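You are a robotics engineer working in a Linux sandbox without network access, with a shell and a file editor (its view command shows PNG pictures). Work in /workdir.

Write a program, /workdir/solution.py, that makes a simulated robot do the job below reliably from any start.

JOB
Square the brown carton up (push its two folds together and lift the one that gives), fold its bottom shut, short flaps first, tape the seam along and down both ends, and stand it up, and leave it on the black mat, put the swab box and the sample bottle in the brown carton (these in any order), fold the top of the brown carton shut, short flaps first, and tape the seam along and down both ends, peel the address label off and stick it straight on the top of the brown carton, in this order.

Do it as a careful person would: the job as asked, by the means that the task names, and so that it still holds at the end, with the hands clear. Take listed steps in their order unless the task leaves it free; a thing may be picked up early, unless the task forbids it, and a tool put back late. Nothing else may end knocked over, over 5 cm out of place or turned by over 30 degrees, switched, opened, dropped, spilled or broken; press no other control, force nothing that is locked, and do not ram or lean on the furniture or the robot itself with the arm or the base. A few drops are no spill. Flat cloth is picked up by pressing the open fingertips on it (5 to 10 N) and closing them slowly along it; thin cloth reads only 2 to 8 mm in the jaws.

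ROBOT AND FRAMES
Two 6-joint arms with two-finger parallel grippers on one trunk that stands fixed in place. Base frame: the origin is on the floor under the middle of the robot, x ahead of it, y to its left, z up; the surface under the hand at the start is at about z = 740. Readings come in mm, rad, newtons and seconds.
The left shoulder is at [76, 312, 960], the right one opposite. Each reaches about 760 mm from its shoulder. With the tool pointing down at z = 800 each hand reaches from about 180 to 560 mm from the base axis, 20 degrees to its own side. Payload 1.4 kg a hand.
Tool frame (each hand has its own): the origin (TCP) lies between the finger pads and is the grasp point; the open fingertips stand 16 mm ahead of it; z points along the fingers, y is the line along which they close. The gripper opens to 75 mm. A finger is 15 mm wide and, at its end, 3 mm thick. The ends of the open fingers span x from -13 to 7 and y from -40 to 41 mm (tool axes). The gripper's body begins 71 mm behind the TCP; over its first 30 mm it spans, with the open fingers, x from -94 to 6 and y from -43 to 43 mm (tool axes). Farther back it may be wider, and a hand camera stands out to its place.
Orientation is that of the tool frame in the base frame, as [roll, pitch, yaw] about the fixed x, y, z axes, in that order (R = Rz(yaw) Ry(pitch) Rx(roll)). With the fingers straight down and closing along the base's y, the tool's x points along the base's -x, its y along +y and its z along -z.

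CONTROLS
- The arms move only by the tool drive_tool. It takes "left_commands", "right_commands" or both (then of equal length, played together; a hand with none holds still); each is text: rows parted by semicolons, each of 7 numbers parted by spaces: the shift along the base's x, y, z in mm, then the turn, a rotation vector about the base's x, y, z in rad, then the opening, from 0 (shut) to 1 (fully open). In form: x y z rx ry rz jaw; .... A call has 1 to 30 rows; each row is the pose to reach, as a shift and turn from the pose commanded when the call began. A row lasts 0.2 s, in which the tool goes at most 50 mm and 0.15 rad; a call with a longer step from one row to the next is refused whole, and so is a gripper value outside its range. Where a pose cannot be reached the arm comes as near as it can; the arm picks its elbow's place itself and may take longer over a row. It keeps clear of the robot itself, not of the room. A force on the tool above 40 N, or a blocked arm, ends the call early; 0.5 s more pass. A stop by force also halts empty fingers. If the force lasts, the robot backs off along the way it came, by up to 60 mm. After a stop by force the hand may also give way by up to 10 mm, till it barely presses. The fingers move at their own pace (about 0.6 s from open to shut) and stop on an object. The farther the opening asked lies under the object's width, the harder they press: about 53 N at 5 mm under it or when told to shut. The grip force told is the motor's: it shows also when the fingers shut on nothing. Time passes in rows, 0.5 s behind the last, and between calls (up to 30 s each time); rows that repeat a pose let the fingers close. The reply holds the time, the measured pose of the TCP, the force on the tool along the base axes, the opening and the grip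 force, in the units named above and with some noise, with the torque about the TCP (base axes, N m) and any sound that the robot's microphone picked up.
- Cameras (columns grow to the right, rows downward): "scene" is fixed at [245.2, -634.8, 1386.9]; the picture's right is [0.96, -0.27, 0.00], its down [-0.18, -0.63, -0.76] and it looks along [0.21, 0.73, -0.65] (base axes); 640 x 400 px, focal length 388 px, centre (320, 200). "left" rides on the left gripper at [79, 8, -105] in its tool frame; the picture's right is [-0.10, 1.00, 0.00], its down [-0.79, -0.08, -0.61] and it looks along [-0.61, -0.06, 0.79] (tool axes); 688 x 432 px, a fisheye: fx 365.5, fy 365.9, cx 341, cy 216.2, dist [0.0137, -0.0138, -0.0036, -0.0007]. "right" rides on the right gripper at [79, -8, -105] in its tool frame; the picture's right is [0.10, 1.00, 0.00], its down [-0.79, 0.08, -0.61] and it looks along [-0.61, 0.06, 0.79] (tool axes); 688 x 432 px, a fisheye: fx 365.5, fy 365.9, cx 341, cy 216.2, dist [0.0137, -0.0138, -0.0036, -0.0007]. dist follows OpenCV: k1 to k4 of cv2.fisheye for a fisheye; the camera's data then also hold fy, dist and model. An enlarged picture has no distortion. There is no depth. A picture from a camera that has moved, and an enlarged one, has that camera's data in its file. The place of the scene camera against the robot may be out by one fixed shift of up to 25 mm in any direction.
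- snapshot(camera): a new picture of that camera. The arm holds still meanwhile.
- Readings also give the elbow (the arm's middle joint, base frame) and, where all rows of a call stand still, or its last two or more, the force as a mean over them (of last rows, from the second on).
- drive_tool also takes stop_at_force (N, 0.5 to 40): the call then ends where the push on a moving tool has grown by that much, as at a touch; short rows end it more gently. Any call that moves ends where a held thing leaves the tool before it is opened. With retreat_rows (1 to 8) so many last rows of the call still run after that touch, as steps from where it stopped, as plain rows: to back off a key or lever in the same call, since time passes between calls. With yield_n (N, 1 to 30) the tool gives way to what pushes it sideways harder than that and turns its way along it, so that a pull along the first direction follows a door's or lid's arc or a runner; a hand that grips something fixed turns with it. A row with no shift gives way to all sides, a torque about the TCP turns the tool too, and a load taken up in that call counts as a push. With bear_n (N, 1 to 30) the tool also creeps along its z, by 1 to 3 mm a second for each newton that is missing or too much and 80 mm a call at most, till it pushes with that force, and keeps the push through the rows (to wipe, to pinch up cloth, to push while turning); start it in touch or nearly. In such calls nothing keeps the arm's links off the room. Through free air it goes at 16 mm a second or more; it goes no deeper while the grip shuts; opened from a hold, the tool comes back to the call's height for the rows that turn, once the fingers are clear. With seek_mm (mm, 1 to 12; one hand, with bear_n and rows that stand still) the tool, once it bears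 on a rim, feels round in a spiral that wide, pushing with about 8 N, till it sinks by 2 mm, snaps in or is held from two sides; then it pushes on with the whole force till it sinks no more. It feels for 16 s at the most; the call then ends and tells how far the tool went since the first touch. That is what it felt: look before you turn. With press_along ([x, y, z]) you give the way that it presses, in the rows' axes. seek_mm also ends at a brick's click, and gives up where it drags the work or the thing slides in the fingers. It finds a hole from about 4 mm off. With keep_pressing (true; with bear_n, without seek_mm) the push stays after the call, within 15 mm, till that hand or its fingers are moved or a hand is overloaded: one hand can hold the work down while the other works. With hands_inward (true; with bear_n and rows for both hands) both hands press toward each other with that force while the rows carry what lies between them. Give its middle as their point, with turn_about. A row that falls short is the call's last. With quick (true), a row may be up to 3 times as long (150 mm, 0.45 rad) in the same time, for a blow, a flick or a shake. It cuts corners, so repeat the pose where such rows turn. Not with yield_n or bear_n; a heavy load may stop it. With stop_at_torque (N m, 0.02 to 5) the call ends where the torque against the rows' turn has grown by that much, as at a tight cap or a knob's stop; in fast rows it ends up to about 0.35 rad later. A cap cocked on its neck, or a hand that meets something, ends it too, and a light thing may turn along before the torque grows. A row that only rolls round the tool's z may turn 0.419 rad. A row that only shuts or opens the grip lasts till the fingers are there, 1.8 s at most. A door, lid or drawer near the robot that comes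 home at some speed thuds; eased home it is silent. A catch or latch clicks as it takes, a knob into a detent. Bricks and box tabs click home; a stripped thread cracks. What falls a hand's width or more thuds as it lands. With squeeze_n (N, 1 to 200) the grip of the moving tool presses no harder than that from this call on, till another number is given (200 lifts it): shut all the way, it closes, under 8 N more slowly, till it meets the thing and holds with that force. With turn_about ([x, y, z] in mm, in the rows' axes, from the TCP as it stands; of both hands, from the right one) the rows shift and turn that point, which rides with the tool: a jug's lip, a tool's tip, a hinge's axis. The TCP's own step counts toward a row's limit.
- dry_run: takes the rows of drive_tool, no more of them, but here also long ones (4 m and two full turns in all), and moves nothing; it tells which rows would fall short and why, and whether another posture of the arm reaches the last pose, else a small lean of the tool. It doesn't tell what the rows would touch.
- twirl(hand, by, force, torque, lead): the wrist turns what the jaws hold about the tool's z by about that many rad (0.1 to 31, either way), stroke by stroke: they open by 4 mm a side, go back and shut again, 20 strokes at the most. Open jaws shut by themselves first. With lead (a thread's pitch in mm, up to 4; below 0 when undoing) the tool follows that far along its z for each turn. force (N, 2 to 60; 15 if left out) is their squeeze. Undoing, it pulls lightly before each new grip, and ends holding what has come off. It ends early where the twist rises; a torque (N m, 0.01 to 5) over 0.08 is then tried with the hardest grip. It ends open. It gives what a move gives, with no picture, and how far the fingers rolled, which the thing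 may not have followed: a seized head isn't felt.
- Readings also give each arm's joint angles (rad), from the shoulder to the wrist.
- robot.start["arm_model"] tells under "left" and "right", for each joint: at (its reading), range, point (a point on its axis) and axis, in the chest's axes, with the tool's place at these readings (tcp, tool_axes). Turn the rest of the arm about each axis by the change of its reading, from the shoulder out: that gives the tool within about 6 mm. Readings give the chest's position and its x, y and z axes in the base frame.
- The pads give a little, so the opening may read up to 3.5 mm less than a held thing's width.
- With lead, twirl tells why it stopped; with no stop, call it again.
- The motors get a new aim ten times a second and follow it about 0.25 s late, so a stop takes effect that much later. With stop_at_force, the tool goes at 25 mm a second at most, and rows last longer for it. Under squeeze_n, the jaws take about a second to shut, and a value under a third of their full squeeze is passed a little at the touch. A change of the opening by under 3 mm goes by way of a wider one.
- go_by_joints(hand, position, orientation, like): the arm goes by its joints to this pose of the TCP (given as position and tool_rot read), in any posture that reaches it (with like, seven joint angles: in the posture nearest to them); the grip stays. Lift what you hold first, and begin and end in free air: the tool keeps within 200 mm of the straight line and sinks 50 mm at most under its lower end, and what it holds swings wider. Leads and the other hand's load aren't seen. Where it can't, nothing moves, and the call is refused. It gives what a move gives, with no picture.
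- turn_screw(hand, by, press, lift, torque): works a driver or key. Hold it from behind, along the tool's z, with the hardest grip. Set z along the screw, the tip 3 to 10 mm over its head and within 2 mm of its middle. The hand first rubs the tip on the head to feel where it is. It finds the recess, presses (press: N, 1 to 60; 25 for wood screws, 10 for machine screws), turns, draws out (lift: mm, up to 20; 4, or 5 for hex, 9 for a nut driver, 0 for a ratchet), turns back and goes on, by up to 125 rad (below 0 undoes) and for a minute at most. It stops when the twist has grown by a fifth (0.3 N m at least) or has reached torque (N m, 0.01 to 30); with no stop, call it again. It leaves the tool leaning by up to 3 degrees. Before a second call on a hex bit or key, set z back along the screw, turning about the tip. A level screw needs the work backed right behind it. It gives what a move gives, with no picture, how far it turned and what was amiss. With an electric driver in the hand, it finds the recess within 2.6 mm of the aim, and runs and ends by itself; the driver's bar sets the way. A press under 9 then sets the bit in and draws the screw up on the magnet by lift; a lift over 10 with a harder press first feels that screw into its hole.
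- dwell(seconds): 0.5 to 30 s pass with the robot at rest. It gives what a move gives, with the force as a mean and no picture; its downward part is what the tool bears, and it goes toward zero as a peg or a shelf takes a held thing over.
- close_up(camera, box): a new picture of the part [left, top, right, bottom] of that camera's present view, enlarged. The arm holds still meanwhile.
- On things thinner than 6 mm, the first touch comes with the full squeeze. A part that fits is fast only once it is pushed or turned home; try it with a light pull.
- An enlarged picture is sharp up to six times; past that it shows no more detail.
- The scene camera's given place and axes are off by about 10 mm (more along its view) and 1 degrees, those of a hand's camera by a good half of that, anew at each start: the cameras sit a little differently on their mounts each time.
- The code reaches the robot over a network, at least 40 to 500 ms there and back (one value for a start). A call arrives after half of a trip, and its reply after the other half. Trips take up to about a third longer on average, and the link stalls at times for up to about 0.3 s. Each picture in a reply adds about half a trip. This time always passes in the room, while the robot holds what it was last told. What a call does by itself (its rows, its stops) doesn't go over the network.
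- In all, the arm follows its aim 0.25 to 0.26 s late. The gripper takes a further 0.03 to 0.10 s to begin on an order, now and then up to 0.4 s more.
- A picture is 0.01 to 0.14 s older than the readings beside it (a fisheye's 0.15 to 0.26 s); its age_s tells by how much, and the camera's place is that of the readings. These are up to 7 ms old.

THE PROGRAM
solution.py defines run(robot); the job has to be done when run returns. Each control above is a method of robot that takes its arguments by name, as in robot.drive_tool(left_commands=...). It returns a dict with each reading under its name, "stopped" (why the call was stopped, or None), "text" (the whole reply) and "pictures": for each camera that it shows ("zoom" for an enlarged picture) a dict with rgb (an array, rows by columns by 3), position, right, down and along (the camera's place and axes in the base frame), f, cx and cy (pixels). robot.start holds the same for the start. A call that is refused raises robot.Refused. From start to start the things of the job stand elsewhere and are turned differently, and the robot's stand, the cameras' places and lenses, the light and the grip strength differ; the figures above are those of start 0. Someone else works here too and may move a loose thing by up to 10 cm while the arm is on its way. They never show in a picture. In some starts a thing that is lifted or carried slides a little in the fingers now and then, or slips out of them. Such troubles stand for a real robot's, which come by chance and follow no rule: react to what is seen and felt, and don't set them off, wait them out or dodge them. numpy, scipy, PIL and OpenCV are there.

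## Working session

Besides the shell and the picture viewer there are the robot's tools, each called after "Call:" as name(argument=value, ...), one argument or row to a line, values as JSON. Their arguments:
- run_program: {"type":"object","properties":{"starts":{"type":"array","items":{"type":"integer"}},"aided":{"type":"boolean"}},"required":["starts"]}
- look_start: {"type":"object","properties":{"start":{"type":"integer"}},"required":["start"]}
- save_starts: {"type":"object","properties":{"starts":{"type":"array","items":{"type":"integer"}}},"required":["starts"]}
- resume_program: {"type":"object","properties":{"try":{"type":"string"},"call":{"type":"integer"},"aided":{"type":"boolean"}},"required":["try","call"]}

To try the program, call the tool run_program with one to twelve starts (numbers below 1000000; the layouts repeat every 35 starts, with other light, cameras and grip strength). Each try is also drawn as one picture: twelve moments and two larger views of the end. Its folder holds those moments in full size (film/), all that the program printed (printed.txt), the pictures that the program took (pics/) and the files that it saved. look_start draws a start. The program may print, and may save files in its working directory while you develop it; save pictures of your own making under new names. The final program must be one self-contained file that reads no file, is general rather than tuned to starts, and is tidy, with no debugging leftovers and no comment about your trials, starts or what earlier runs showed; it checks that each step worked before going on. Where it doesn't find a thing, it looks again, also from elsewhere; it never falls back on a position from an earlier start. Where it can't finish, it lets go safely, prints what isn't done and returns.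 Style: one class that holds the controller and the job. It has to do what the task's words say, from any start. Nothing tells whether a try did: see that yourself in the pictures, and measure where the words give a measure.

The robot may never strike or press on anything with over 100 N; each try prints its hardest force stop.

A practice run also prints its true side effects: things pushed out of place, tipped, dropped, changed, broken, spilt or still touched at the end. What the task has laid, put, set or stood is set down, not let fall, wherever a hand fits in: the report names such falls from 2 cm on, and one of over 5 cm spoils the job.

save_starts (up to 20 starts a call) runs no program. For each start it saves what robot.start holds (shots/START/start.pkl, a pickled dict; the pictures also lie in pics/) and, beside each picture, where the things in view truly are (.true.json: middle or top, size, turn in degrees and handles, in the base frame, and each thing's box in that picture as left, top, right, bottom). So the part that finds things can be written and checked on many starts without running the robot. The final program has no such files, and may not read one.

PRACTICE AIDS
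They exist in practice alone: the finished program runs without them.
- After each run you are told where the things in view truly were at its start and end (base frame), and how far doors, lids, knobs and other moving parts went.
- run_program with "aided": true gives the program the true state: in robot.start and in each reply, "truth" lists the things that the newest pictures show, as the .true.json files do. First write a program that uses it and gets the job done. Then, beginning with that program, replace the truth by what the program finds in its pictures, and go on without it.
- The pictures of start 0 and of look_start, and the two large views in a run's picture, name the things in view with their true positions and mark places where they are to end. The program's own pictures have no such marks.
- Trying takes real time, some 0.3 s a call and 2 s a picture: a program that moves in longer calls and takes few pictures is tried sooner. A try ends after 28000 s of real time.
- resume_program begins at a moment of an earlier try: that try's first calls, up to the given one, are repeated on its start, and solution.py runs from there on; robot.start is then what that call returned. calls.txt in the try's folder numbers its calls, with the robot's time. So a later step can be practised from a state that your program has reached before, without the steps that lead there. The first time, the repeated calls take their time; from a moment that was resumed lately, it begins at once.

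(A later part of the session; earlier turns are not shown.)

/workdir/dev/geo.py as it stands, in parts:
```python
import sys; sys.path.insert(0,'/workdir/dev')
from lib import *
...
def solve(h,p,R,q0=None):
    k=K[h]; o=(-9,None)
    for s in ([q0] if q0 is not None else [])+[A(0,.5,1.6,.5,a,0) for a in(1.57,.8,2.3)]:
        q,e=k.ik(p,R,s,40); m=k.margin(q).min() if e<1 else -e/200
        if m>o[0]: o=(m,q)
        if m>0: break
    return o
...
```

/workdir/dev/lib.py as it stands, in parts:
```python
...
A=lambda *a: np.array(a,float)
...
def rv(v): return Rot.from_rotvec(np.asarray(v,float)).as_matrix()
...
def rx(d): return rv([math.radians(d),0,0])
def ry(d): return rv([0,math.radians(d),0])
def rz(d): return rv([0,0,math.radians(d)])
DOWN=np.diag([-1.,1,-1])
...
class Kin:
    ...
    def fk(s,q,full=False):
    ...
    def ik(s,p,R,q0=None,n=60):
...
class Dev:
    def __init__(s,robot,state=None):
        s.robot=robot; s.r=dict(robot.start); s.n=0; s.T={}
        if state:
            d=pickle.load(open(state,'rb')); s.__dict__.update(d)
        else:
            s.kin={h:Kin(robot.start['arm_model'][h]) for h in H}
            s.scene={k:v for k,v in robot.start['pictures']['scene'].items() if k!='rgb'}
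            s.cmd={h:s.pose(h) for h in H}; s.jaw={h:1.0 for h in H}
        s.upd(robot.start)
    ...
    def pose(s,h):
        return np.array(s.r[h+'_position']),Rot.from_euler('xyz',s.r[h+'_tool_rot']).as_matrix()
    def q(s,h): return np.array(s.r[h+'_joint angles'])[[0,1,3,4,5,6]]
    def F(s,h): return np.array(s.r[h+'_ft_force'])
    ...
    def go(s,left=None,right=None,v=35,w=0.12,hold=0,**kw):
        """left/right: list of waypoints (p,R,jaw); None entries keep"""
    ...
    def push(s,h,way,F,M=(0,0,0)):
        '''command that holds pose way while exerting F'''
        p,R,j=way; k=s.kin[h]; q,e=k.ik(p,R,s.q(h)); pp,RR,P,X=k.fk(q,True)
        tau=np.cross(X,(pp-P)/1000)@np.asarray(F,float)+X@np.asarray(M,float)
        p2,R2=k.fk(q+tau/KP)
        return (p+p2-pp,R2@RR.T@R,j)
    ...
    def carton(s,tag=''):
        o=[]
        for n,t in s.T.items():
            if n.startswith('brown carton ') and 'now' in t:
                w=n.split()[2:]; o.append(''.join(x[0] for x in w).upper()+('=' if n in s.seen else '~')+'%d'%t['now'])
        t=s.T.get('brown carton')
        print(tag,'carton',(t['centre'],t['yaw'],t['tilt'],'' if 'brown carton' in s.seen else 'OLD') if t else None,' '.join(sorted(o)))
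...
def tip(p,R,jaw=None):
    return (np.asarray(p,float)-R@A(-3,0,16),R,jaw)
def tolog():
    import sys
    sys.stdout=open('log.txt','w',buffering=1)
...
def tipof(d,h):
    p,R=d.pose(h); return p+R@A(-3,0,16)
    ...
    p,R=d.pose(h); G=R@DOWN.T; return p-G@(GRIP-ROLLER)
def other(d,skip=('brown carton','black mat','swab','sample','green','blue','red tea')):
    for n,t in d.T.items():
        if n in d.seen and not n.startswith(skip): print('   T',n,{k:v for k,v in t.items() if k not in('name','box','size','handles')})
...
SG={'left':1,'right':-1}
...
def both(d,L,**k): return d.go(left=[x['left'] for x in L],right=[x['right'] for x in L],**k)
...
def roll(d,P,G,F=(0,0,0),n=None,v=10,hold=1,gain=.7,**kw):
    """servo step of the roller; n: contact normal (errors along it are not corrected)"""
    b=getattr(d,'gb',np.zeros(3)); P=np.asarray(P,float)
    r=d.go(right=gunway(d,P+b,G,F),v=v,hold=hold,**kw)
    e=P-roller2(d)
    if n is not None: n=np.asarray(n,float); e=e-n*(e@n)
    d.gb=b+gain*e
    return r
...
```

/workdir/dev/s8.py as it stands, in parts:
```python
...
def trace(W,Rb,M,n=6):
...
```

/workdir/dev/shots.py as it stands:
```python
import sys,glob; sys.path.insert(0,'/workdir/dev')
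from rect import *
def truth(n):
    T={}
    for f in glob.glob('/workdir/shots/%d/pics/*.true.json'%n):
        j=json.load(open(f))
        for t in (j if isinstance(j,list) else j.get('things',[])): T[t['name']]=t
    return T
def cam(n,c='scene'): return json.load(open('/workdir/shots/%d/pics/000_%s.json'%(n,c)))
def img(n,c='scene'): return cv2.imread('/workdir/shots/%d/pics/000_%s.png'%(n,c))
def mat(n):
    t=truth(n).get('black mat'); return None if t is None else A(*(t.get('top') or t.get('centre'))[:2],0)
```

View /workdir/view/a.png

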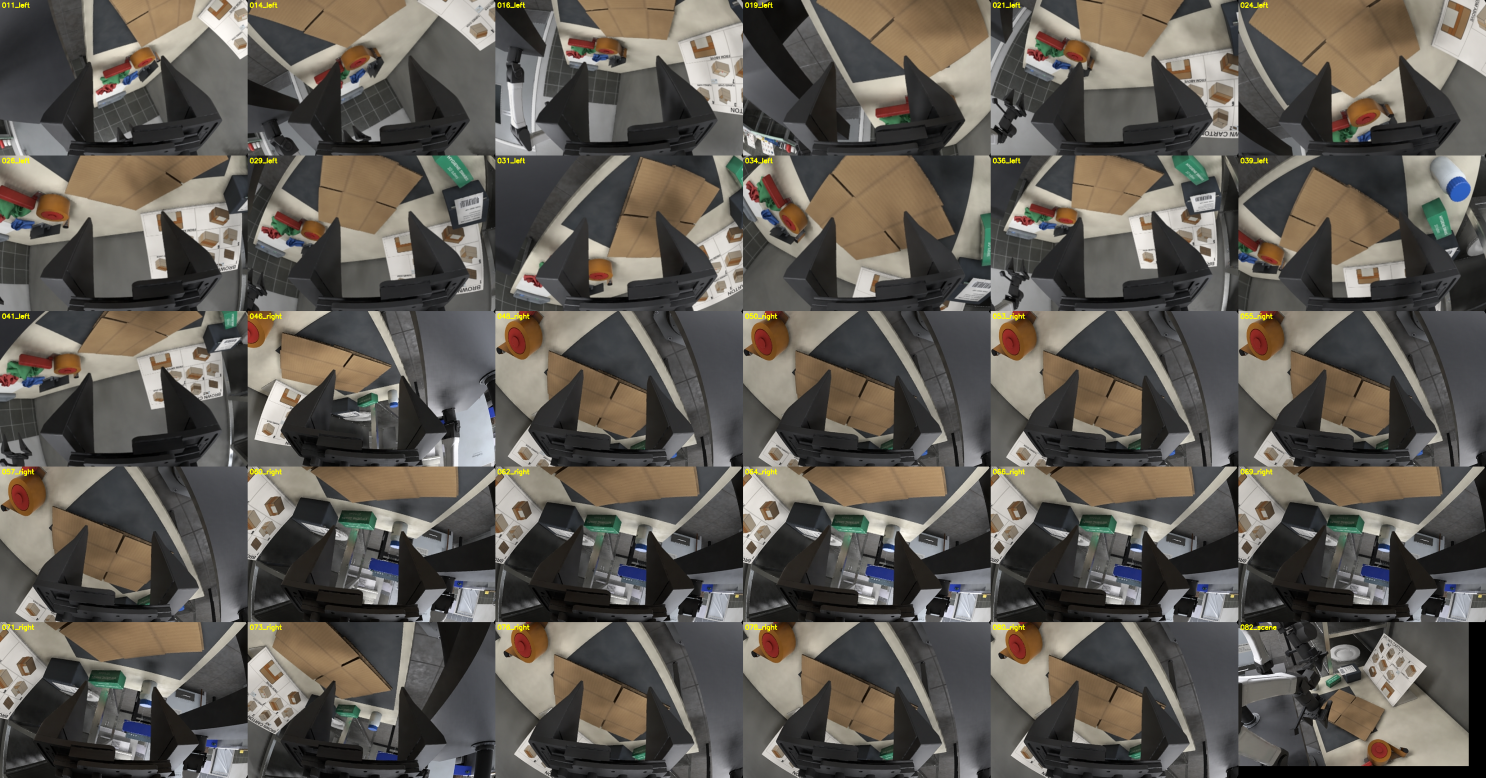

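```bash
mkdir -p /workdir/dev; cd /workdir; cat > dev/vis.py <<'E'
import sys; sys.path.insert(0,'/workdir/dev')
from lib import *
class View:
    def __init__(s,pic):
        s.rgb=np.asarray(pic['rgb']); s.p=np.array(pic['position'],float)
        s.R=Rot.from_matrix(np.c_[pic['right'],pic['down'],pic['along']]).as_matrix()
        s.f=A(pic['f'],pic.get('fy') or pic['f']); s.c=A(pic['cx'],pic['cy']); s.k=pic.get('dist') if pic.get('model')=='fisheye' else None
        f=cv2.GaussianBlur(s.rgb.astype('f4'),(0,0),.7)+3; s.lin=f
        s.warm=(f[...,0]-f[...,2])/f.sum(2); s.lum=np.log(f.mean(2)); s.mask=np.zeros(s.lum.shape,'u1')
    def cam(s,X):
        if s.k is None: return s.c+s.f*X[...,:2]/np.maximum(X[...,2:],1e-6)
        r=np.hypot(X[...,0],X[...,1])+1e-9; t=np.minimum(np.arctan2(r,X[...,2]),1.3); k=s.k
        return s.c+s.f*X[...,:2]*(t*(1+k[0]*t**2+k[1]*t**4+k[2]*t**6+k[3]*t**8)/r)[...,None]
    def px(s,P,pose=None):
        p,R=pose or (s.p,s.R); return s.cam((np.asarray(P,float)-p)@R)
    def hide_hand(s,tool,width):
        p,R=tool
        for sg in(1,-1):
            y=sg*width/2
            P=[(x,y+sg*t,z) for z,x0,x1,th in((17,-6,9,3),(-10,-25,8,7),(-55,-45,6,26),(-62,-94,6,26)) for x in(x0,x1) for t in(0,th)]
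            cv2.fillConvexPoly(s.mask,cv2.convexHull(s.px(p+np.array(P)@R.T).astype('i4')),1)
        P=[(x,y,z) for x in(-94,10) for y in np.linspace(-62,62,7) for z in(-52,-62)]
        cv2.fillConvexPoly(s.mask,cv2.convexHull(s.px(p+np.array(P)@R.T).astype('i4')),1)
        s.mask=cv2.dilate(s.mask,np.ones((17,17),'u1'))
def rim(pts,step=8,gap=5):
    P=[];N=[]; pts=np.asarray(pts,float)
    for a,b in zip(pts,np.roll(pts,-1,0)):
        L=np.linalg.norm(b-a); t=(b-a)/L
        for x in np.arange(gap,L-gap,step): P.append(a+t*x); N.append(np.cross(t,Z))
    return np.array(P),np.array(N)
def rectpts(c,sx,sy,yaw=0): return [np.asarray(c,float)+rz(yaw)@A(a*sx/2,b*sy/2,0) for a,b in((-1,-1),(1,-1),(1,1),(-1,1))]
def samp(img,U): return cv2.remap(img,U[...,0].astype('f4'),U[...,1].astype('f4'),cv2.INTER_LINEAR,borderMode=cv2.BORDER_REPLICATE)
def edges(v,P,N,feat,thr,reach,pose=None,T=None):
    T=np.cross(Z,N) if T is None else T
    u=v.px(P,pose); t=v.px(P+T,pose)-u; n=np.c_[t[:,1],-t[:,0]]; n/=np.linalg.norm(n,axis=1)[:,None]+1e-9
    n*=np.sign(((v.px(P+N,pose)-u)*n).sum(1))[:,None]
    o=np.arange(-reach-4,reach+5); U=u[:,None]+n[:,None]*o[None,:,None]
    f=samp(feat,U); m=samp(v.mask,U); h,w=v.mask.shape
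    bad=(m>0)|(U[...,0]<2)|(U[...,0]>w-3)|(U[...,1]<2)|(U[...,1]>h-3)
    L=len(o); sc=(f[:,0:L-8]+f[:,1:L-7]+f[:,2:L-6]+f[:,3:L-5]-f[:,5:L-3]-f[:,6:L-2]-f[:,7:L-1]-f[:,8:])/4
    sc[bad[:,:L-8]|bad[:,8:]]=-9
    k=np.argmax(sc*(1-.4*np.abs(o[4:-4])/reach),1); i=np.arange(len(P)); ok=sc[i,k]>thr
    c=u+n*o[4:-4][k][:,None]; oo=np.arange(-4,4.1,.5); g=samp(v.lin,c[:,None]+n[:,None]*oo[None,:,None])
    a=g[:,:3].mean(1); b=g[:,-3:].mean(1); e=np.clip(((g-b[:,None])*(a-b)[:,None]).sum(2)/(((a-b)**2).sum(1)[:,None]+1e-6),0,1)
    off=e.sum(1)*.5-4.25
    return ok,c+n*off[:,None],n
def gn(res,x,scale,it=4,eps=None):
    x=np.array(x,float)
    for _ in range(it):
        r=res(x); J=np.array([(res(x+d)-r)/1e-2 for d in 1e-2*np.eye(len(x))]).T
        w=1/(1+(r/scale)**2); x=x-np.linalg.solve(J.T@(J*w[:,None])+1e-6*np.eye(len(x)),J.T@(w*r))
    return x,J.T@(J*w[:,None]),r
E
cat > dev/cal1.py <<'E'
from vis import *
import glob
out={}
for f in sorted(glob.glob('/workdir/runs/%s_start*/cal.pkl'%sys.argv[1])):
    D=pickle.load(open(f,'rb')); T=D['T']; M=A(*T['black mat']['top']); c=T['brown carton']; yaw=c['yaw']
    ctr=A(*c['centre'][:2],0)+rz(yaw)@A(70,0,0)
    MP,MN=rim(rectpts(M,290,390)); CP,CN=rim(rectpts(ctr+Z*750,342,241,yaw))
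    res=[]; ims=[]
    for e in D['data']:
        v=View(e['pic']); v.hide_hand(e['pose'],75)
        pose=lambda x:(v.p+x[:3],rv(np.radians(x[3:]))@v.R)
        best=None
        for x0 in [np.zeros(6)]+[np.r_[0,0,0,s*3*np.eye(3)[i]] for i in range(3) for s in(1,-1)]:
            x=x0
            for reach,sc in((25,8),(12,3),(6,1.5),(3,.7),(3,.7)):
                o1,c1,n1=edges(v,MP,MN,-v.lum,.45,reach,pose(x)); o2,c2,n2=edges(v,CP,CN,v.warm,.06,reach,pose(x))
                o1&=samp(v.warm,(c1+4*n1)[None])[0]<.15
                P=np.r_[MP[o1],CP[o2]]; U=np.r_[c1[o1],c2[o2]]; N=np.r_[n1[o1],n2[o2]]; W=np.r_[np.ones(o1.sum()),.4*np.ones(o2.sum())]
                x,Hs,r=gn(lambda x:np.r_[W*((v.px(P,pose(x))-U)*N).sum(1),x[:3]/40,x[3:]/10],x,sc)
            sco=(np.abs(r)<1).sum()
            if best is None or sco>best[0]: best=(sco,x,Hs,r,U)
        sco,x,Hs,r,U=best; sd=np.sqrt(np.diag(np.linalg.inv(Hs)))*.7
        p,R=e['pose']; pt,Rt=pose(x); dR=Rt@v.R.T; dt=pt+dR@(p-v.p)-p
        print(f[-14:-8],e['h'][0],sco,len(r),'cam',x[:3],'rot',x[3:],'rot(tool)',R.T@x[3:],'tcp',dt,'sd',sd.round(1))
        res.append(dict({k:e[k] for k in e if k!='pic'},x=x,H=Hs,cam=(v.p,v.R),true=(pt,Rt),n=sco))
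        im=v.rgb[...,::-1].copy()
        for u in v.px(np.r_[MP,CP],pose(x)): cv2.circle(im,tuple(int(a) for a in u),1,(0,255,0),-1)
        im[cv2.Canny(v.mask*255,1,2)>0]=(255,0,255); ims.append(cv2.resize(im,None,fx=.55,fy=.55,interpolation=cv2.INTER_AREA))
    out[f]=dict(res=res,kin=D['kin'])
    cv2.imwrite('/workdir/view/a.png',np.vstack([np.hstack(ims[i:i+4]) for i in range(0,16,4)]))
pickle.dump(out,open('/workdir/view/cal_%s.pkl'%sys.argv[1],'wb'))
E
cd dev; time python3 cal1.py 050 | grep ' l ' | cut -c1-170
```

```text
tart14 l 103 112 cam [ 13.6 -14.7  17.2] rot [ 1.1 -0.6 -2.3] rot(tool) [1.1 1.  2.1] tcp [  8.7 -13.6  14.6] sd [4.7 3.1 3.1 0.6 0.4 0.5]
tart14 l 141 160 cam [-0.2 -4.  -2.3] rot [-0.9 -2.2 -1. ] rot(tool) [ 0.5 -2.2  1.3] tcp [ 3.2 -7.   1.1] sd [1.  0.9 1.2 0.2 0.2 0. ]
tart14 l 137 149 cam [-0.6 -6.7  1.4] rot [-0.5  0.5 -1.7] rot(tool) [ 1.3 -0.7  1.1] tcp [ -2.3 -10.5   0.7] sd [0.7 1.4 1.1 0.1 0.1 0.1]
tart14 l 139 139 cam [-5.5 -4.8 -3.3] rot [-2.  -1.2 -1.6] rot(tool) [ 0.1 -2.7  0.9] tcp [-8.2 -7.1  1.6] sd [0.6 1.2 2.1 0.3 0.2 0.1]
tart14 l 117 127 cam [  6.6 -15.   16.9] rot [ 1.3 -0.7 -2.1] rot(tool) [0.8 0.2 2.5] tcp [  2.5 -15.5  14.5] sd [4.1 2.4 3.9 0.6 0.4 0.4]
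tart14 l 121 134 cam [ 5.9 -7.9  8.4] rot [ 0.  -2.2 -1.3] rot(tool) [-0.3 -0.6  2.5] tcp [ 3.6 -8.9 10. ] sd [1.7 1.1 1.3 0.2 0.2 0.2]
tart14 l 112 123 cam [  1.1 -21.5   0.6] rot [ 0.5 -0.1 -2. ] rot(tool) [0.3 0.7 2. ] tcp [ -1.8 -19.6  -0.2] sd [3.  2.7 1.9 0.5 0.4 0.3]
tart14 l 129 132 cam [14.8 -1.2 -3.2] rot [-1.4 -1.3 -2.5] rot(tool) [ 1.6 -1.1  2.5] tcp [11.7 -5.4  1. ] sd [1.8 1.6 1.6 0.3 0.2 0.2]
tart14 l 107 116 cam [  0.7 -11.3  -5.5] rot [-1.1  0.4 -1.1] rot(tool) [ 0.6 -1.3  0.6] tcp [ -1.5 -13.5  -4. ] sd [2.8 2.1 1.6 0.4 0.4 0.2]
tart14 l 125 130 cam [ 2.2 -8.1  6.3] rot [ 0.3 -0.3 -1.3] rot(tool) [ 0.5 -0.2  1.3] tcp [  1.4 -10.5   6.8] sd [0.9 2.6 0.8 0.2 0.2 0.3]
tart14 l 184 189 cam [ 4.5 -6.7  6.8] rot [-0.1 -1.5 -1.2] rot(tool) [-0.1 -1.2  1.6] tcp [ 4.7 -8.8  9.2] sd [1.2 0.9 1.  0.1 0.2 0.1]
tart14 l 166 190 cam [-3.3 -8.8 -1.9] rot [-0.9 -0.8 -1.3] rot(tool) [ 0.5 -1.3  1.1] tcp [ -3.5 -11.9   0.1] sd [0.5 1.  0.7 0.1 0.1 0.1]
tart14 l 122 147 cam [ 3.5 -5.3  2.9] rot [ 0.  -1.7 -0.8] rot(tool) [-0.  -1.1  1.5] tcp [ 5.1 -6.5  5.4] sd [0.7 0.8 0.6 0.1 0.1 0.1]
tart14 l 203 207 cam [ 3.4 -5.7 11.4] rot [-0.1 -1.5 -1.4] rot(tool) [ 0.3 -1.2  1.7] tcp [ 2.5 -8.3 14.2] sd [1.1 0.9 1.2 0.1 0.1 0.1]
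tart14 l 157 186 cam [ 1.6 -4.1  1.3] rot [-0.8 -1.5 -1.2] rot(tool) [ 0.8 -1.6  1. ] tcp [ 3.1 -7.2  4.5] sd [0.4 0.5 0.7 0.1 0.1 0.1]
tart14 l 148 156 cam [ 0.  -2.4  9.5] rot [-0.2  0.3 -1.9] rot(tool) [1.6 0.1 1.2] tcp [-1.6 -6.6  8.9] sd [0.9 2.  1.  0.1 0.2 0.2]
start4 l 132 141 cam [-10.9 -10.7  -0.3] rot [-3.1 -2.4 -0. ] rot(tool) [-1.8 -3.5 -0.1] tcp [ -9.7 -12.5   8.1] sd [0.8 1.7 1.7 0.2 0.1 0.1]
start4 l 134 142 cam [-11.7 -11.   -8. ] rot [-1.7 -3.5 -0.9] rot(tool) [ 3.1 -1.9 -1.7] tcp [-10.5 -12.9  -2.6] sd [1.5 2.3 1.3 0.1 0.2 0.3]
start4 l 113 126 cam [-5.5 -5.3  6.8] rot [-1.7 -2.3 -0.2] rot(tool) [-1.8 -2.1  0.7] tcp [-5.  -6.2 11.9] sd [2.  1.4 2.  0.2 0.2 0.2]
start4 l 129 137 cam [-1.9 -5.3  5.7] rot [-0.3 -3.3  0.1] rot(tool) [-1.8 -1.7  2.3] tcp [-0.9 -5.3  9.1] sd [1.8 1.  1.2 0.2 0.1 0.2]
start4 l 130 134 cam [ -0.6 -13.9  -1.3] rot [-0.9 -3.5  0.5] rot(tool) [-1.2 -3.2  1.4] tcp [  2.9 -13.9   5. ] sd [2.2 1.5 1.8 0.3 0.2 0.2]
start4 l 109 127 cam [-14.6 -10.5  -5.4] rot [-2.4 -3.1 -0.1] rot(tool) [-2.8 -2.7 -0.3] tcp [-10.2 -14.3   0.6] sd [1.3 1.  1.2 0.2 0.2 0.1]
start4 l 114 133 cam [ -4.8 -16.1   2.1] rot [-1.3 -2.7  0.5] rot(tool) [ 0.1 -3.  -0.6] tcp [ -2.8 -15.8   8.9] sd [1.  1.8 0.7 0.2 0.2 0.2]
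start4 l 179 189 cam [ -5.3 -10.7   2.8] rot [-0.7 -3.8  0.3] rot(tool) [-1.1 -3.6  0.7] tcp [ -0.7 -11.    9.8] sd [1.1 0.8 0.9 0.1 0.1 0.1]
start4 l 175 202 cam [-11.5 -13.6  -5. ] rot [-2.3 -3.1  0. ] rot(tool) [-0.1 -3.9 -0.4] tcp [ -7.  -16.9   2.1] sd [0.4 0.9 0.5 0.1 0.1 0.1]
start4 l 120 141 cam [-7.1 -6.8 -1.5] rot [-1.  -3.8  0.5] rot(tool) [ 0.8 -3.7  1.1] tcp [-1.3 -7.4  5.5] sd [0.7 1.  0.7 0.2 0.1 0.1]
start4 l 208 222 cam [-4.9 -9.7  6.3] rot [-1.  -3.7  0.5] rot(tool) [-0.9 -3.7  0.6] tcp [-2.1 -9.5 14.3] sd [1.  1.  1.1 0.1 0.1 0.1]
start4 l 190 210 cam [ -5.8 -12.6   2.5] rot [-0.9 -3.6  0.3] rot(tool) [ 0.2 -3.7 -0.2] tcp [ -1.1 -13.3   9.5] sd [0.4 0.6 0.7 0.1 0.1 0.1]
start4 l 148 155 cam [ -9.  -14.8   3.4] rot [-2.3 -2.3 -0.3] rot(tool) [ 1.1 -2.8 -1. ] tcp [ -8.7 -16.1  10.1] sd [0.8 1.7 0.9 0.1 0.1 0.2]
start4 l 110 115 cam [ 1.1 -6.2  4.7] rot [-0.9 -3.1 -0.2] rot(tool) [-0.8 -2.4  2. ] tcp [ 1.2 -6.7 10.2] sd [2.6 1.3 1.7 0.2 0.2 0.3]
start4 l 160 168 cam [ -4.1 -16.2  10.4] rot [-0.6 -2.8  1.1] rot(tool) [ 2.2 -2.1 -0.6] tcp [ -0.9 -15.   15.4] sd [0.3 1.  0.7 0.1 0.1 0.1]
start4 l 175 193 cam [ -5.5 -10.7   1.7] rot [-1.4 -3.5  0.5] rot(tool) [ 2.4 -2.9 -0. ] tcp [ -0.5 -11.8   8.2] sd [0.3 1.  0.4 0.1 0.1 0.1]
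start9 l 117 139 cam [-10.2 -10.9   8.5] rot [0.7 2.9 5.3] rot(tool) [-0.6  3.3 -5.1] tcp [-1.3 -6.1  4.6] sd [1.1 5.5 3.4 0.3 0.4 0.2]
start9 l 127 134 cam [  3.2   9.3 -11.2] rot [-3.2 -3.6  2.5] rot(tool) [ 1.3 -1.8 -5. ] tcp [ 0.6 14.2 -7.5] sd [1.7 2.6 1.3 0.2 0.2 0.3]
start9 l 108 143 cam [-7.6  8.4 -3.2] rot [-1.3  3.7  4.6] rot(tool) [ 0.1  1.4 -5.9] tcp [ 0.5 10.9 -2.9] sd [2.2 2.6 1.  0.2 0.4 0.1]
start9 l 138 161 cam [-12.8  -1.2   8.2] rot [0.6 4.  4.9] rot(tool) [-1.4  1.  -6.1] tcp [-3.6  3.3  3.4] sd [1.7 1.2 2.  0.2 0.3 0.2]
start9 l 117 144 cam [-1.2 -0.8 -2.6] rot [-0.6  2.7  4.4] rot(tool) [-0.4  0.2 -5.2] tcp [ 3.9  4.7 -5.4] sd [2.4 1.8 1.8 0.3 0.3 0.2]
start9 l 106 150 cam [-12.5  -0.6  -3.4] rot [-0.6 -0.2  5.6] rot(tool) [-1.   1.2 -5.4] tcp [-3.4  2.3 -2.4] sd [1.3 1.1 0.3 0.1 0.2 0.1]
start9 l 109 143 cam [-2.  -6.9 -4.1] rot [-1.5  0.5  4.9] rot(tool) [-1.6 -0.2 -4.9] tcp [ 1.5  2.4 -3.9] sd [2.2 1.8 0.9 0.2 0.3 0.3]
start9 l 173 182 cam [ -5.8 -10.9   4.3] rot [0.4 1.4 5.9] rot(tool) [-1.8  0.5 -5.7] tcp [-0.6 -1.1  1.6] sd [1.2 1.  1.2 0.2 0.2 0.1]
start9 l 134 182 cam [-5.6 -8.9 -4. ] rot [ 0.5 -0.6  5.7] rot(tool) [-1.9  0.4 -5.4] tcp [ 0.7  0.2 -3.6] sd [0.3 1.  0.6 0.1 0.1 0.1]
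start9 l 104 113 cam [ -0.7 -10.7   4.1] rot [1.7 1.8 5.3] rot(tool) [-2.  -0.6 -5.5] tcp [ 1.3 -0.1 -0.1] sd [3.  1.  1.1 0.2 0.4 0.2]
start9 l 183 224 cam [-5.2 -9.3  4. ] rot [-0.9  2.   5.3] rot(tool) [-1.6  0.5 -5.5] tcp [ 0.3 -0.5  1.6] sd [0.8 0.9 1.3 0.1 0.1 0.1]
start9 l 122 172 cam [  1.5 -12.8   3.6] rot [0.7 0.5 6. ] rot(tool) [-2.3  0.5 -5.6] tcp [ 3.4 -1.   2.3] sd [0.5 0.8 1.2 0.1 0.2 0.1]
start9 l 130 146 cam [ -0.3 -14.8  -1.7] rot [-1.4  0.5  4.7] rot(tool) [-2.2  0.5 -4.3] tcp [ 2.9 -5.  -1.9] sd [0.9 1.9 1.  0.1 0.2 0.2]
start9 l 113 138 cam [-19.9  -7.5  14.6] rot [0.9 3.6 6.2] rot(tool) [-3.1  1.4 -6.3] tcp [-9.1  0.6  8.3] sd [3.8 2.5 3.4 0.5 0.2 0.5]
start9 l 117 135 cam [10.3 -3.4 -5. ] rot [-0.4  0.5  5.2] rot(tool) [-0.9 -1.7 -4.9] tcp [ 7.1  5.5 -6. ] sd [0.4 1.4 1.5 0.1 0.2 0.1]
start9 l 113 137 cam [  8.2 -10.8  -0.6] rot [0.9 0.9 6. ] rot(tool) [-2.  -1.1 -5.6] tcp [ 6.6  1.  -2.1] sd [0.3 1.8 0.8 0.2 0.1 0.1]
real	0m13.657s
user	0m13.684s
sys	0m0.185s
```

View /workdir/view/a.png

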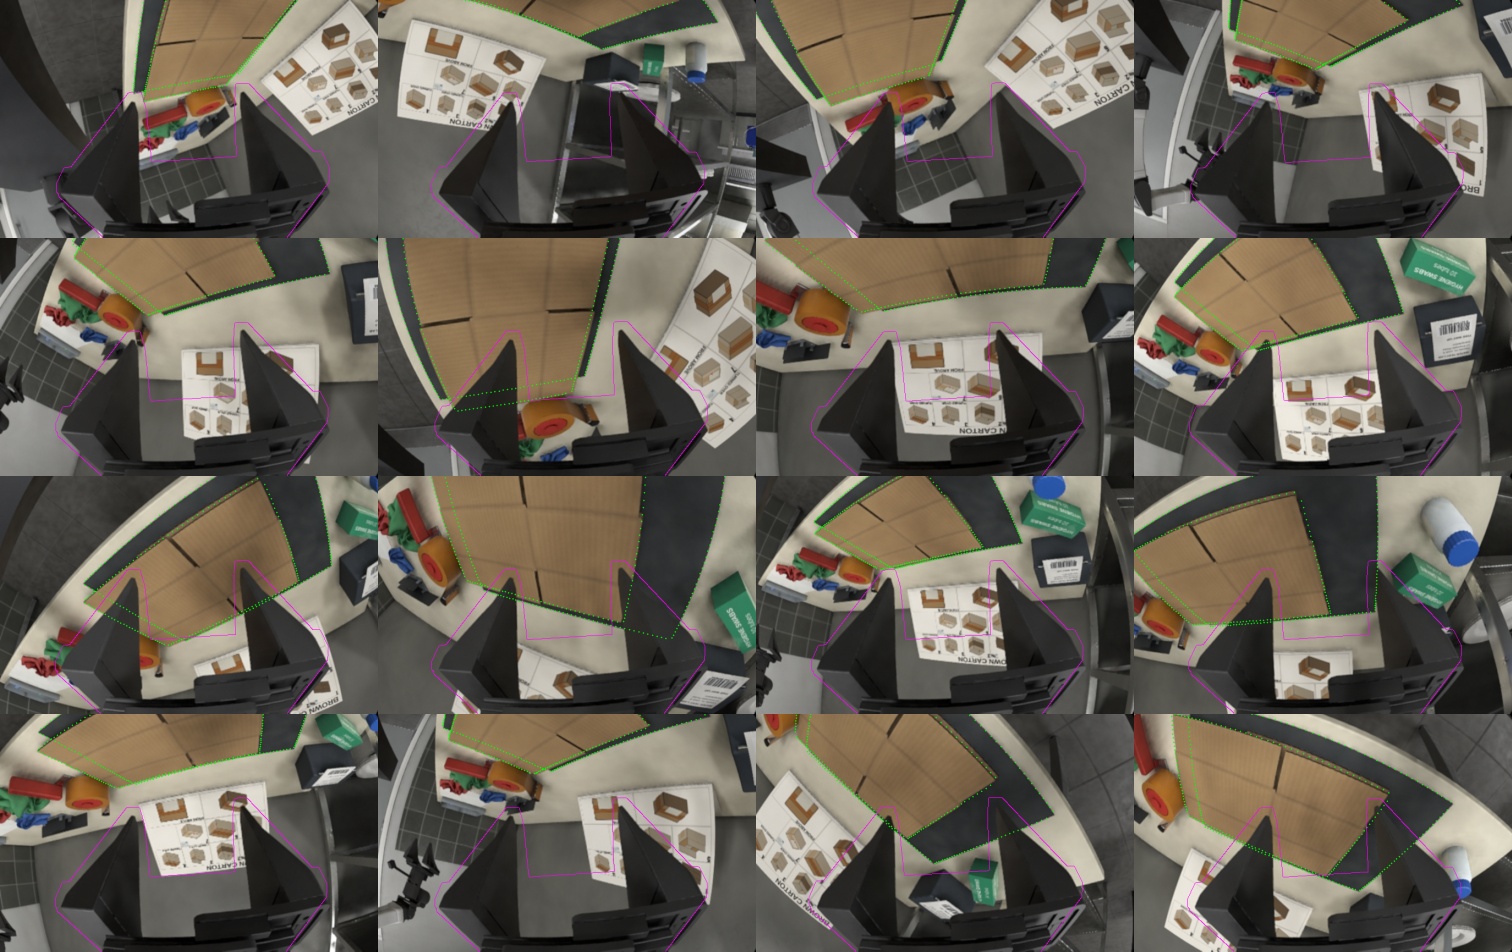

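```bash
cd /workdir/dev; cat > cal2.py <<'E'
from vis import *
from scipy.optimize import least_squares
D=pickle.load(open('/workdir/view/cal_%s.pkl'%sys.argv[1],'rb'))
def torque(k,q):
    p,R,P,X=k.fk(q,True); W=p+R@A(-44,0,-185)
    ms=[(1.5,(P[1]+P[2])/2,2),(1.3,(P[2]+P[3])/2,3),(.4,(P[3]+W)/2,4),(.4,W,5),(.7,p+R@A(-35,0,-95),6)]
    return np.array([sum(X[i]@np.cross((c-P[i])/1000,A(0,0,-9.81*m)) for m,c,n in ms if n>i) for i in range(6)])
for f,d in D.items():
  for h in H:
    E=[e for e in d['res'] if e['h']==h]; k=d['kin'][h]
    if h=='right' and sys.argv[1]=='050': continue
    for e in E:
        _,_,e['P'],e['X']=k.fk(e['q'],True); e['tau']=torque(k,e['q']); e['dir']=np.sign(e['q']-e['q0'])
        e['L']=np.linalg.cholesky(np.linalg.inv(np.linalg.inv(e['H'])*4+np.diag([1,1,1,.03,.03,.03]))).T
    def pred(x,e,mode):
        dq=x[:6].copy()
        if 'f' in mode: dq+=x[12:18]*e['tau']
        if 'b' in mode: dq+=x[18:24]*e['dir']
        if 's' in mode: dq+=x[18:24]*np.tanh(e['tau']/.05)
        R=e['pose'][1]; c=e['cam'][0]
        t=np.radians(dq)@np.cross(e['X'],c-e['P'])+R@x[6:9]; w=dq@e['X']+R@x[9:12]
        if 'm' in mode: t=t+x[24:27]+np.cross(np.radians(x[27:30]),c-e['P'][0]); w=w+x[27:30]
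        return np.r_[t,w]
    pri=np.r_[[3]*6,[5]*3,[1]*3,.2,.2,.3,1,1,1,[1]*6,[10]*3,[2]*3]
    for mode in('','f','b','s','m','fm'):
        r=least_squares(lambda x:np.r_[np.concatenate([e['L']@(pred(x,e,mode)-e['x']) for e in E]),x/pri],np.zeros(30),loss='soft_l1')
        x=r.x; good=[e for e in E if np.sqrt(np.trace(np.linalg.inv(e['H'])[:3,:3]))*.7<2.3]
        R=np.array([pred(x,e,mode)-e['x'] for e in good])
        print(f[-14:-8],h[0],'%2s'%mode,'cost %.0f'%r.cost,'rms',np.sqrt((R**2).mean(0)).round(1),'dq',x[:6],'mt',x[6:12],*(['fl',x[12:18].round(2).tolist()] if 'f' in mode else []),*(['b',x[18:24]] if mode in('b','s') else []),*(['m',x[24:]] if 'm' in mode else []))
E
python3 cal2.py 050
```

```text
tart14 l    cost 43 rms [3.7 2.5 3.1 0.3 0.6 0.4] dq [ 0.4  0.6  0.2 -1.8 -0.4 -0.8] mt [-5.7 -3.6 -7.1 -0.4 -0.2  0.3]
tart14 l  f cost 31 rms [3.2 1.9 2.8 0.3 0.5 0.4] dq [ 0.5 -1.1  0.9 -1.6 -0.4 -0.8] mt [-6.3 -3.9 -4.2 -0.5 -0.1  0.3] fl [-0.0, 0.13, -0.07, 0.36, 1.44, 0.02]
tart14 l  b cost 39 rms [3.4 2.2 3.  0.3 0.6 0.4] dq [ 0.6  0.5  0.2 -1.7 -0.3 -0.7] mt [-6.  -2.8 -6.2 -0.4 -0.3  0.2] b [-0.1  0.2  0.1  0.  -0.2  0. ]
tart14 l  s cost 39 rms [3.3 2.3 3.2 0.3 0.6 0.4] dq [ 0.4  0.5  0.1 -1.3 -0.5 -0.8] mt [-5.4 -4.1 -6.  -0.4 -0.4  0.3] b [ 0.   0.1  0.  -0.3  0.2  0.4]
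tart14 l  m cost 21 rms [2.1 2.6 1.9 0.3 0.4 0.3] dq [ 0.   1.1 -0.5 -2.2 -0.6 -0.9] mt [-6.1 -1.4 -1.4  0.1 -0.2  0.2] m [-8.5  1.7  8.5  1.  -0.1 -0. ]
tart14 l fm cost 20 rms [1.9 2.2 1.9 0.2 0.4 0.3] dq [ 0.1  0.6 -0.8 -2.  -0.7 -0.9] mt [-5.8 -1.3  0.6 -0.  -0.2  0.2] fl [0.0, 0.04, 0.04, 0.46, 0.78, -0.12] m [-8.1  1.8  8.1  0.9 -0.2 -0. ]
start4 l    cost 45 rms [3.  2.5 3.6 0.4 0.3 0.4] dq [ 1.2  0.   0.7 -3.5  0.8  1. ] mt [ 3.1 -4.1 -8.6 -0.4 -1.2  0.3]
start4 l  f cost 37 rms [2.5 3.  2.8 0.5 0.3 0.4] dq [ 1.2 -1.6  1.7 -3.5  0.8  1. ] mt [ 2.2 -4.6 -6.3 -0.4 -1.   0.3] fl [0.0, 0.12, -0.09, 0.24, 0.7, 0.04]
start4 l  b cost 44 rms [2.8 2.7 3.5 0.5 0.3 0.4] dq [ 1.2  0.   0.7 -3.4  0.8  1. ] mt [ 3.6 -4.2 -8.3 -0.4 -1.2  0.3] b [-0.1  0.1  0.  -0.  -0.1 -0.1]
start4 l  s cost 43 rms [2.8 2.5 3.8 0.5 0.3 0.4] dq [ 1.3 -0.1  0.8 -3.3  0.9  1.1] mt [ 3.1 -4.  -8.  -0.3 -1.1  0.3] b [-0.  -0.   0.1 -0.3  0.1  0.1]
start4 l  m cost 17 rms [1.8 2.  2.1 0.3 0.3 0.2] dq [ 0.2  1.1 -0.  -4.1  0.5  0.5] mt [ 0.7 -2.9 -2.   0.1 -0.9  0.2] m [-12.2  -0.2   9.9   0.8  -0.3  -0.1]
start4 l fm cost 16 rms [1.8 2.  2.  0.3 0.3 0.2] dq [ 0.2  0.7 -0.3 -3.9  0.5  0.5] mt [ 0.7 -2.8 -1.1  0.1 -0.9  0.2] fl [-0.0, 0.02, 0.05, 0.31, 0.25, -0.11] m [-12.   -0.2   9.3   0.8  -0.3  -0.1]
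start9 l    cost 28 rms [1.2 2.  3.4 0.3 0.4 0.2] dq [-0.4  0.8 -0.1  0.2  0.9  5. ] mt [-2.4 -2.6 -2.5 -0.5 -0.2 -0.1]
start9 l  f cost 27 rms [1.3 2.1 3.3 0.3 0.4 0.2] dq [-0.5  0.8  0.8  0.4  0.9  4.9] mt [-1.8 -2.6 -1.4 -0.5 -0.2 -0.1] fl [-0.0, -0.0, -0.23, 0.54, 0.41, -0.02]
start9 l  b cost 26 rms [1.3 2.2 3.3 0.3 0.4 0.2] dq [-0.4  0.9 -0.3  0.3  0.9  5. ] mt [-2.1 -2.2 -2.4 -0.5 -0.2 -0.1] b [-0.1 -0.1 -0.1 -0.  -0.  -0. ]
start9 l  s cost 27 rms [1.2 2.1 3.4 0.3 0.4 0.2] dq [-0.5  0.6 -0.2  0.2  0.8  4.9] mt [-2.3 -2.7 -1.7 -0.6 -0.2 -0.1] b [ 0.   0.1 -0.   0.2  0.   0. ]
start9 l  m cost 17 rms [0.9 2.1 2.9 0.3 0.4 0.2] dq [-0.1  0.8 -0.4  0.7  0.3  5.6] mt [-2.  -1.8 -1.8 -0.4 -0.2 -0.2] m [ 2.3  2.1 -1.5  0.7 -0.8  0. ]
start9 l fm cost 16 rms [0.8 2.1 2.8 0.3 0.4 0.2] dq [-0.1  1.2 -0.2  0.8  0.3  5.5] mt [-1.9 -1.7  0.2 -0.4 -0.2 -0.2] fl [-0.0, -0.01, -0.12, 0.41, 0.54, -0.06] m [ 1.   2.9 -0.5  0.6 -0.9  0.1]
```

```bash
cd /workdir
cd dev; cat > t1.py <<'E'
from vis import *
from shots import truth,mat
ims=[]
for n in range(35):
    S=pickle.load(open('/workdir/shots/%d/start.pkl'%n,'rb')); T=truth(n); M=mat(n)
    if n<6:
      for h in H:
        R=Rot.from_euler('xyz',S[h+'_tool_rot']).as_matrix(); v=View(S['pictures'][h]); print(n,h,R.T@(v.p-S[h+'_position']),(R.T@v.R)[:,2].round(3).tolist(),v.f,v.c)
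    for k in('carton leaflet','label feeder','green tea towel'):
        if k in T and n<20: print(n,k,A(*T[k]['centre'])-M,T[k].get('size'),T[k].get('yaw'),T[k].get('foot_top_z'))
    if n in(0,1,2,4,5,7): ims.append(cv2.resize(S['pictures']['right']['rgb'][130:290,190:490,::-1],None,fx=1.6,fy=1.6,interpolation=cv2.INTER_CUBIC))
D=pickle.load(open('/workdir/runs/050_start9/cal.pkl','rb')); v=View(D['scene']); 
S=pickle.load(open('/workdir/shots/9/start.pkl','rb')); v=View(S['pictures']['right']); M=mat(9)
X,Y=np.meshgrid(np.arange(420,-220,-1.5),np.arange(520,-800,-1.5),indexing='ij'); o=samp(v.rgb[...,::-1].copy(),v.px(np.dstack([X+M[0],Y+M[1],X*0+745])))
for x in range(-200,401,100): cv2.line(o,(0,int((420-x)/1.5)),(o.shape[1],int((420-x)/1.5)),(0,255,255),1)
for y in range(-800,501,100): cv2.line(o,(int((520-y)/1.5),0),(int((520-y)/1.5),o.shape[0]),(0,255,255),1); cv2.putText(o,str(y),(int((520-y)/1.5),30),0,.4,(0,0,255),1)
a=np.vstack([np.hstack(ims[:3]),np.hstack(ims[3:])]); o=np.pad(o,((0,0),(0,a.shape[1]-o.shape[1]),(0,0)))
cv2.imwrite('/workdir/view/a.png',np.vstack([a,o]))
E
python3 t1.py
```

```text
0 left [  79.2    8.8 -104.6] [-0.611, -0.059, 0.789] [365.5 365.9] [341.  216.2]
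0 right [  79.    -8.5 -105.6] [-0.61, 0.059, 0.79] [365.5 365.9] [341.  216.2]
1 left [  80.8    7.6 -104.5] [-0.609, -0.06, 0.791] [365.5 365.9] [341.  216.2]
1 right [  77.8   -7.9 -105.7] [-0.609, 0.06, 0.791] [365.5 365.9] [341.  216.2]
2 left [  78.4    6.4 -104.6] [-0.61, -0.059, 0.79] [365.5 365.9] [341.  216.2]
2 right [  79.5   -6.5 -105.8] [-0.608, 0.06, 0.791] [365.5 365.9] [341.  216.2]
2 label feeder [181. 275. 777.] [120.0, 118.0, 75.0] -90.0 [740.0, 815.0]
3 left [  80.3    6.5 -104.7] [-0.608, -0.059, 0.791] [365.5 365.9] [341.  216.2]
3 right [  78.4   -7.  -105.4] [-0.609, 0.06, 0.791] [365.5 365.9] [341.  216.2]
4 left [  80.6    8.4 -104.9] [-0.609, -0.059, 0.791] [365.5 365.9] [341.  216.2]
4 right [  78.1   -8.7 -105.6] [-0.608, 0.06, 0.792] [365.5 365.9] [341.  216.2]
5 left [  80.4    8.  -104.7] [-0.61, -0.06, 0.79] [365.5 365.9] [341.  216.2]
5 right [  78.6   -8.2 -105.2] [-0.609, 0.059, 0.791] [365.5 365.9] [341.  216.2]
7 label feeder [203. 256. 777.] [120.0, 118.0, 75.0] -73.0 [740.0, 815.0]
14 label feeder [191. 279. 777.] [120.0, 118.0, 75.0] -90.0 [740.0, 815.0]
18 label feeder [217. 261. 777.] [120.0, 118.0, 75.0] -89.0 [740.0, 815.0]
```

View /workdir/view/a.png

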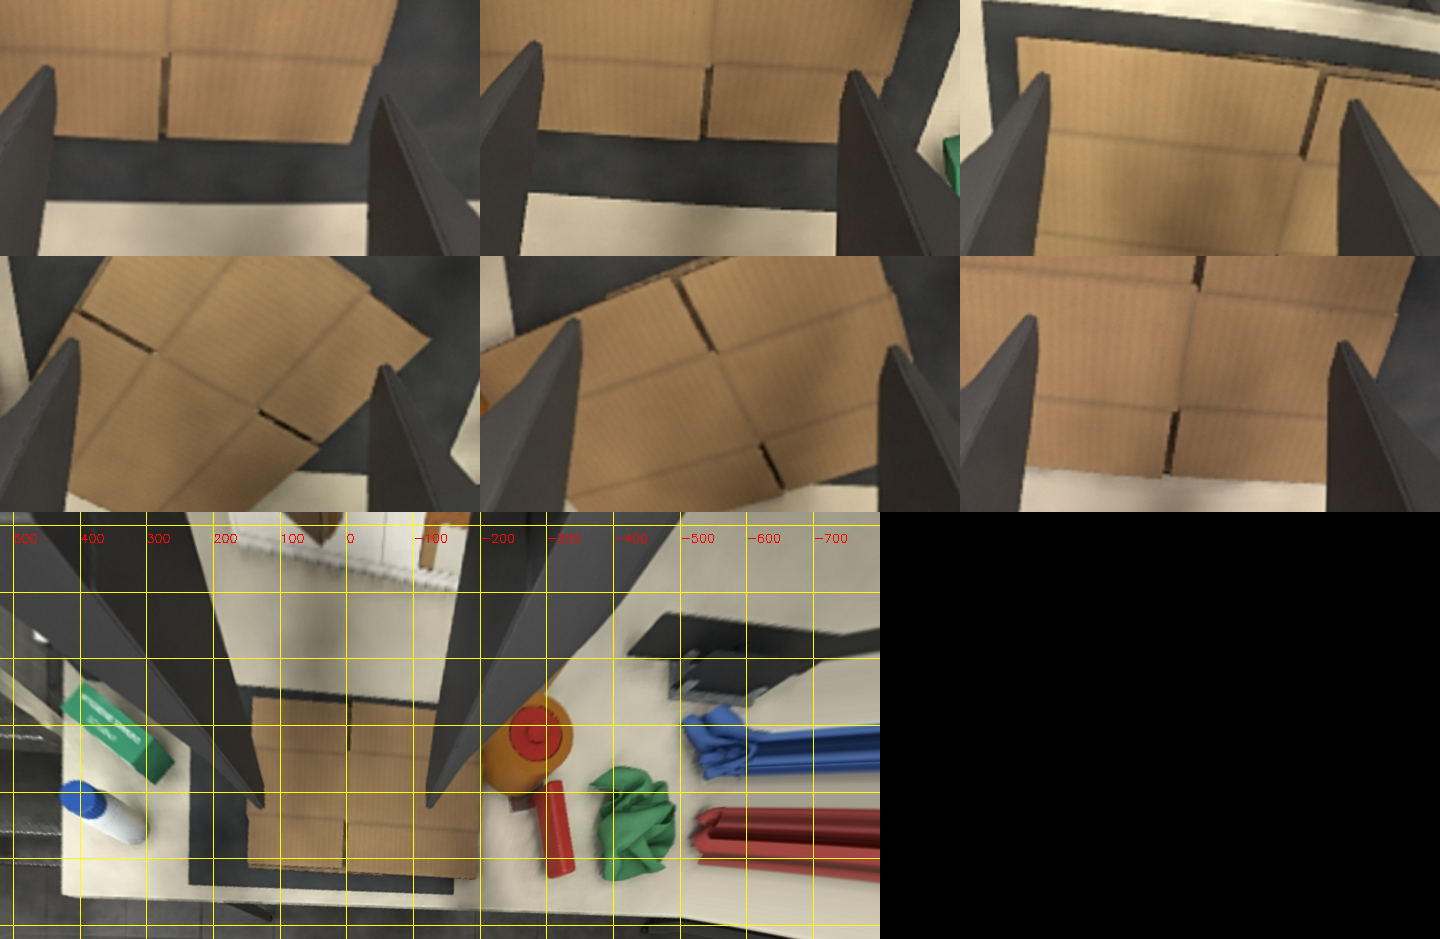

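```bash
cd /workdir; cat > solution.py <<'E'
import sys; sys.path.insert(0,'/workdir/dev')
from geo import *
def run(robot):
    tolog()
    d=Dev(robot); d.strict=0; log=[]
    def cen():
        c=d.T['brown carton']; return A(*c['centre'][:2],0)+rz(c['yaw'])@A(70,0,0),c['yaw']
    def rec():
        for h in H:
            k=d.kin[h]; qc,_=k.ik(*d.cmd[h],d.q(h)); qr,_=k.ik(*d.pose(h),d.q(h)); log.append((h,qc,qr,d.q(h),d.F(h),d.r[h+'_ft_torque'],k.fk(d.q(h))[0]-d.pose(h)[0]))
    def P(C,a,z,F,T=0):
        return {h:d.push(h,tip(C+rz(a)@A(0,s*100,z),ry(-10)@rx(-s*12)@DOWN,0),A(0,0,-F)) for h,s in SG.items()}
    for F,a0,a1 in((6,35,-10),(12,35,-10),(3,20,-10)):
        C,yaw=cen()
        both(d,[P(C,a0,900,0)],hold=1); rec(); both(d,[P(C,a0,780,0)],hold=1); rec()
        both(d,[P(C,a0,753,0),P(C,a0,753,F)],v=8,hold=2); print(F,cen(),tipof(d,'left'),tipof(d,'right'),d.F('left'),d.F('right'))
        E=A(360,-40,0)
        both(d,[P(C+(E-C)*f,a0+(a1-a0)*f,753,F) for f in np.linspace(0,1,6)],v=8,hold=2); print('  ',cen(),tipof(d,'left'),tipof(d,'right'),d.F('left'),d.F('right'))
        both(d,[P(E,a1,800,0)],hold=1); rec(); print('  ',cen())
    rng=np.random.default_rng(0)
    for i in range(25):
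        d.go(hold=1,**{h:(A(300,s*230,900)+rng.uniform(-40,40,3)*A(1,1,.6),rv(rng.uniform(-.2,.2,3))@ry(-15)@DOWN,0) for h,s in SG.items()}); rec()
    pickle.dump(log,open('lag.pkl','wb'))
E
```

```text
(no output)
```

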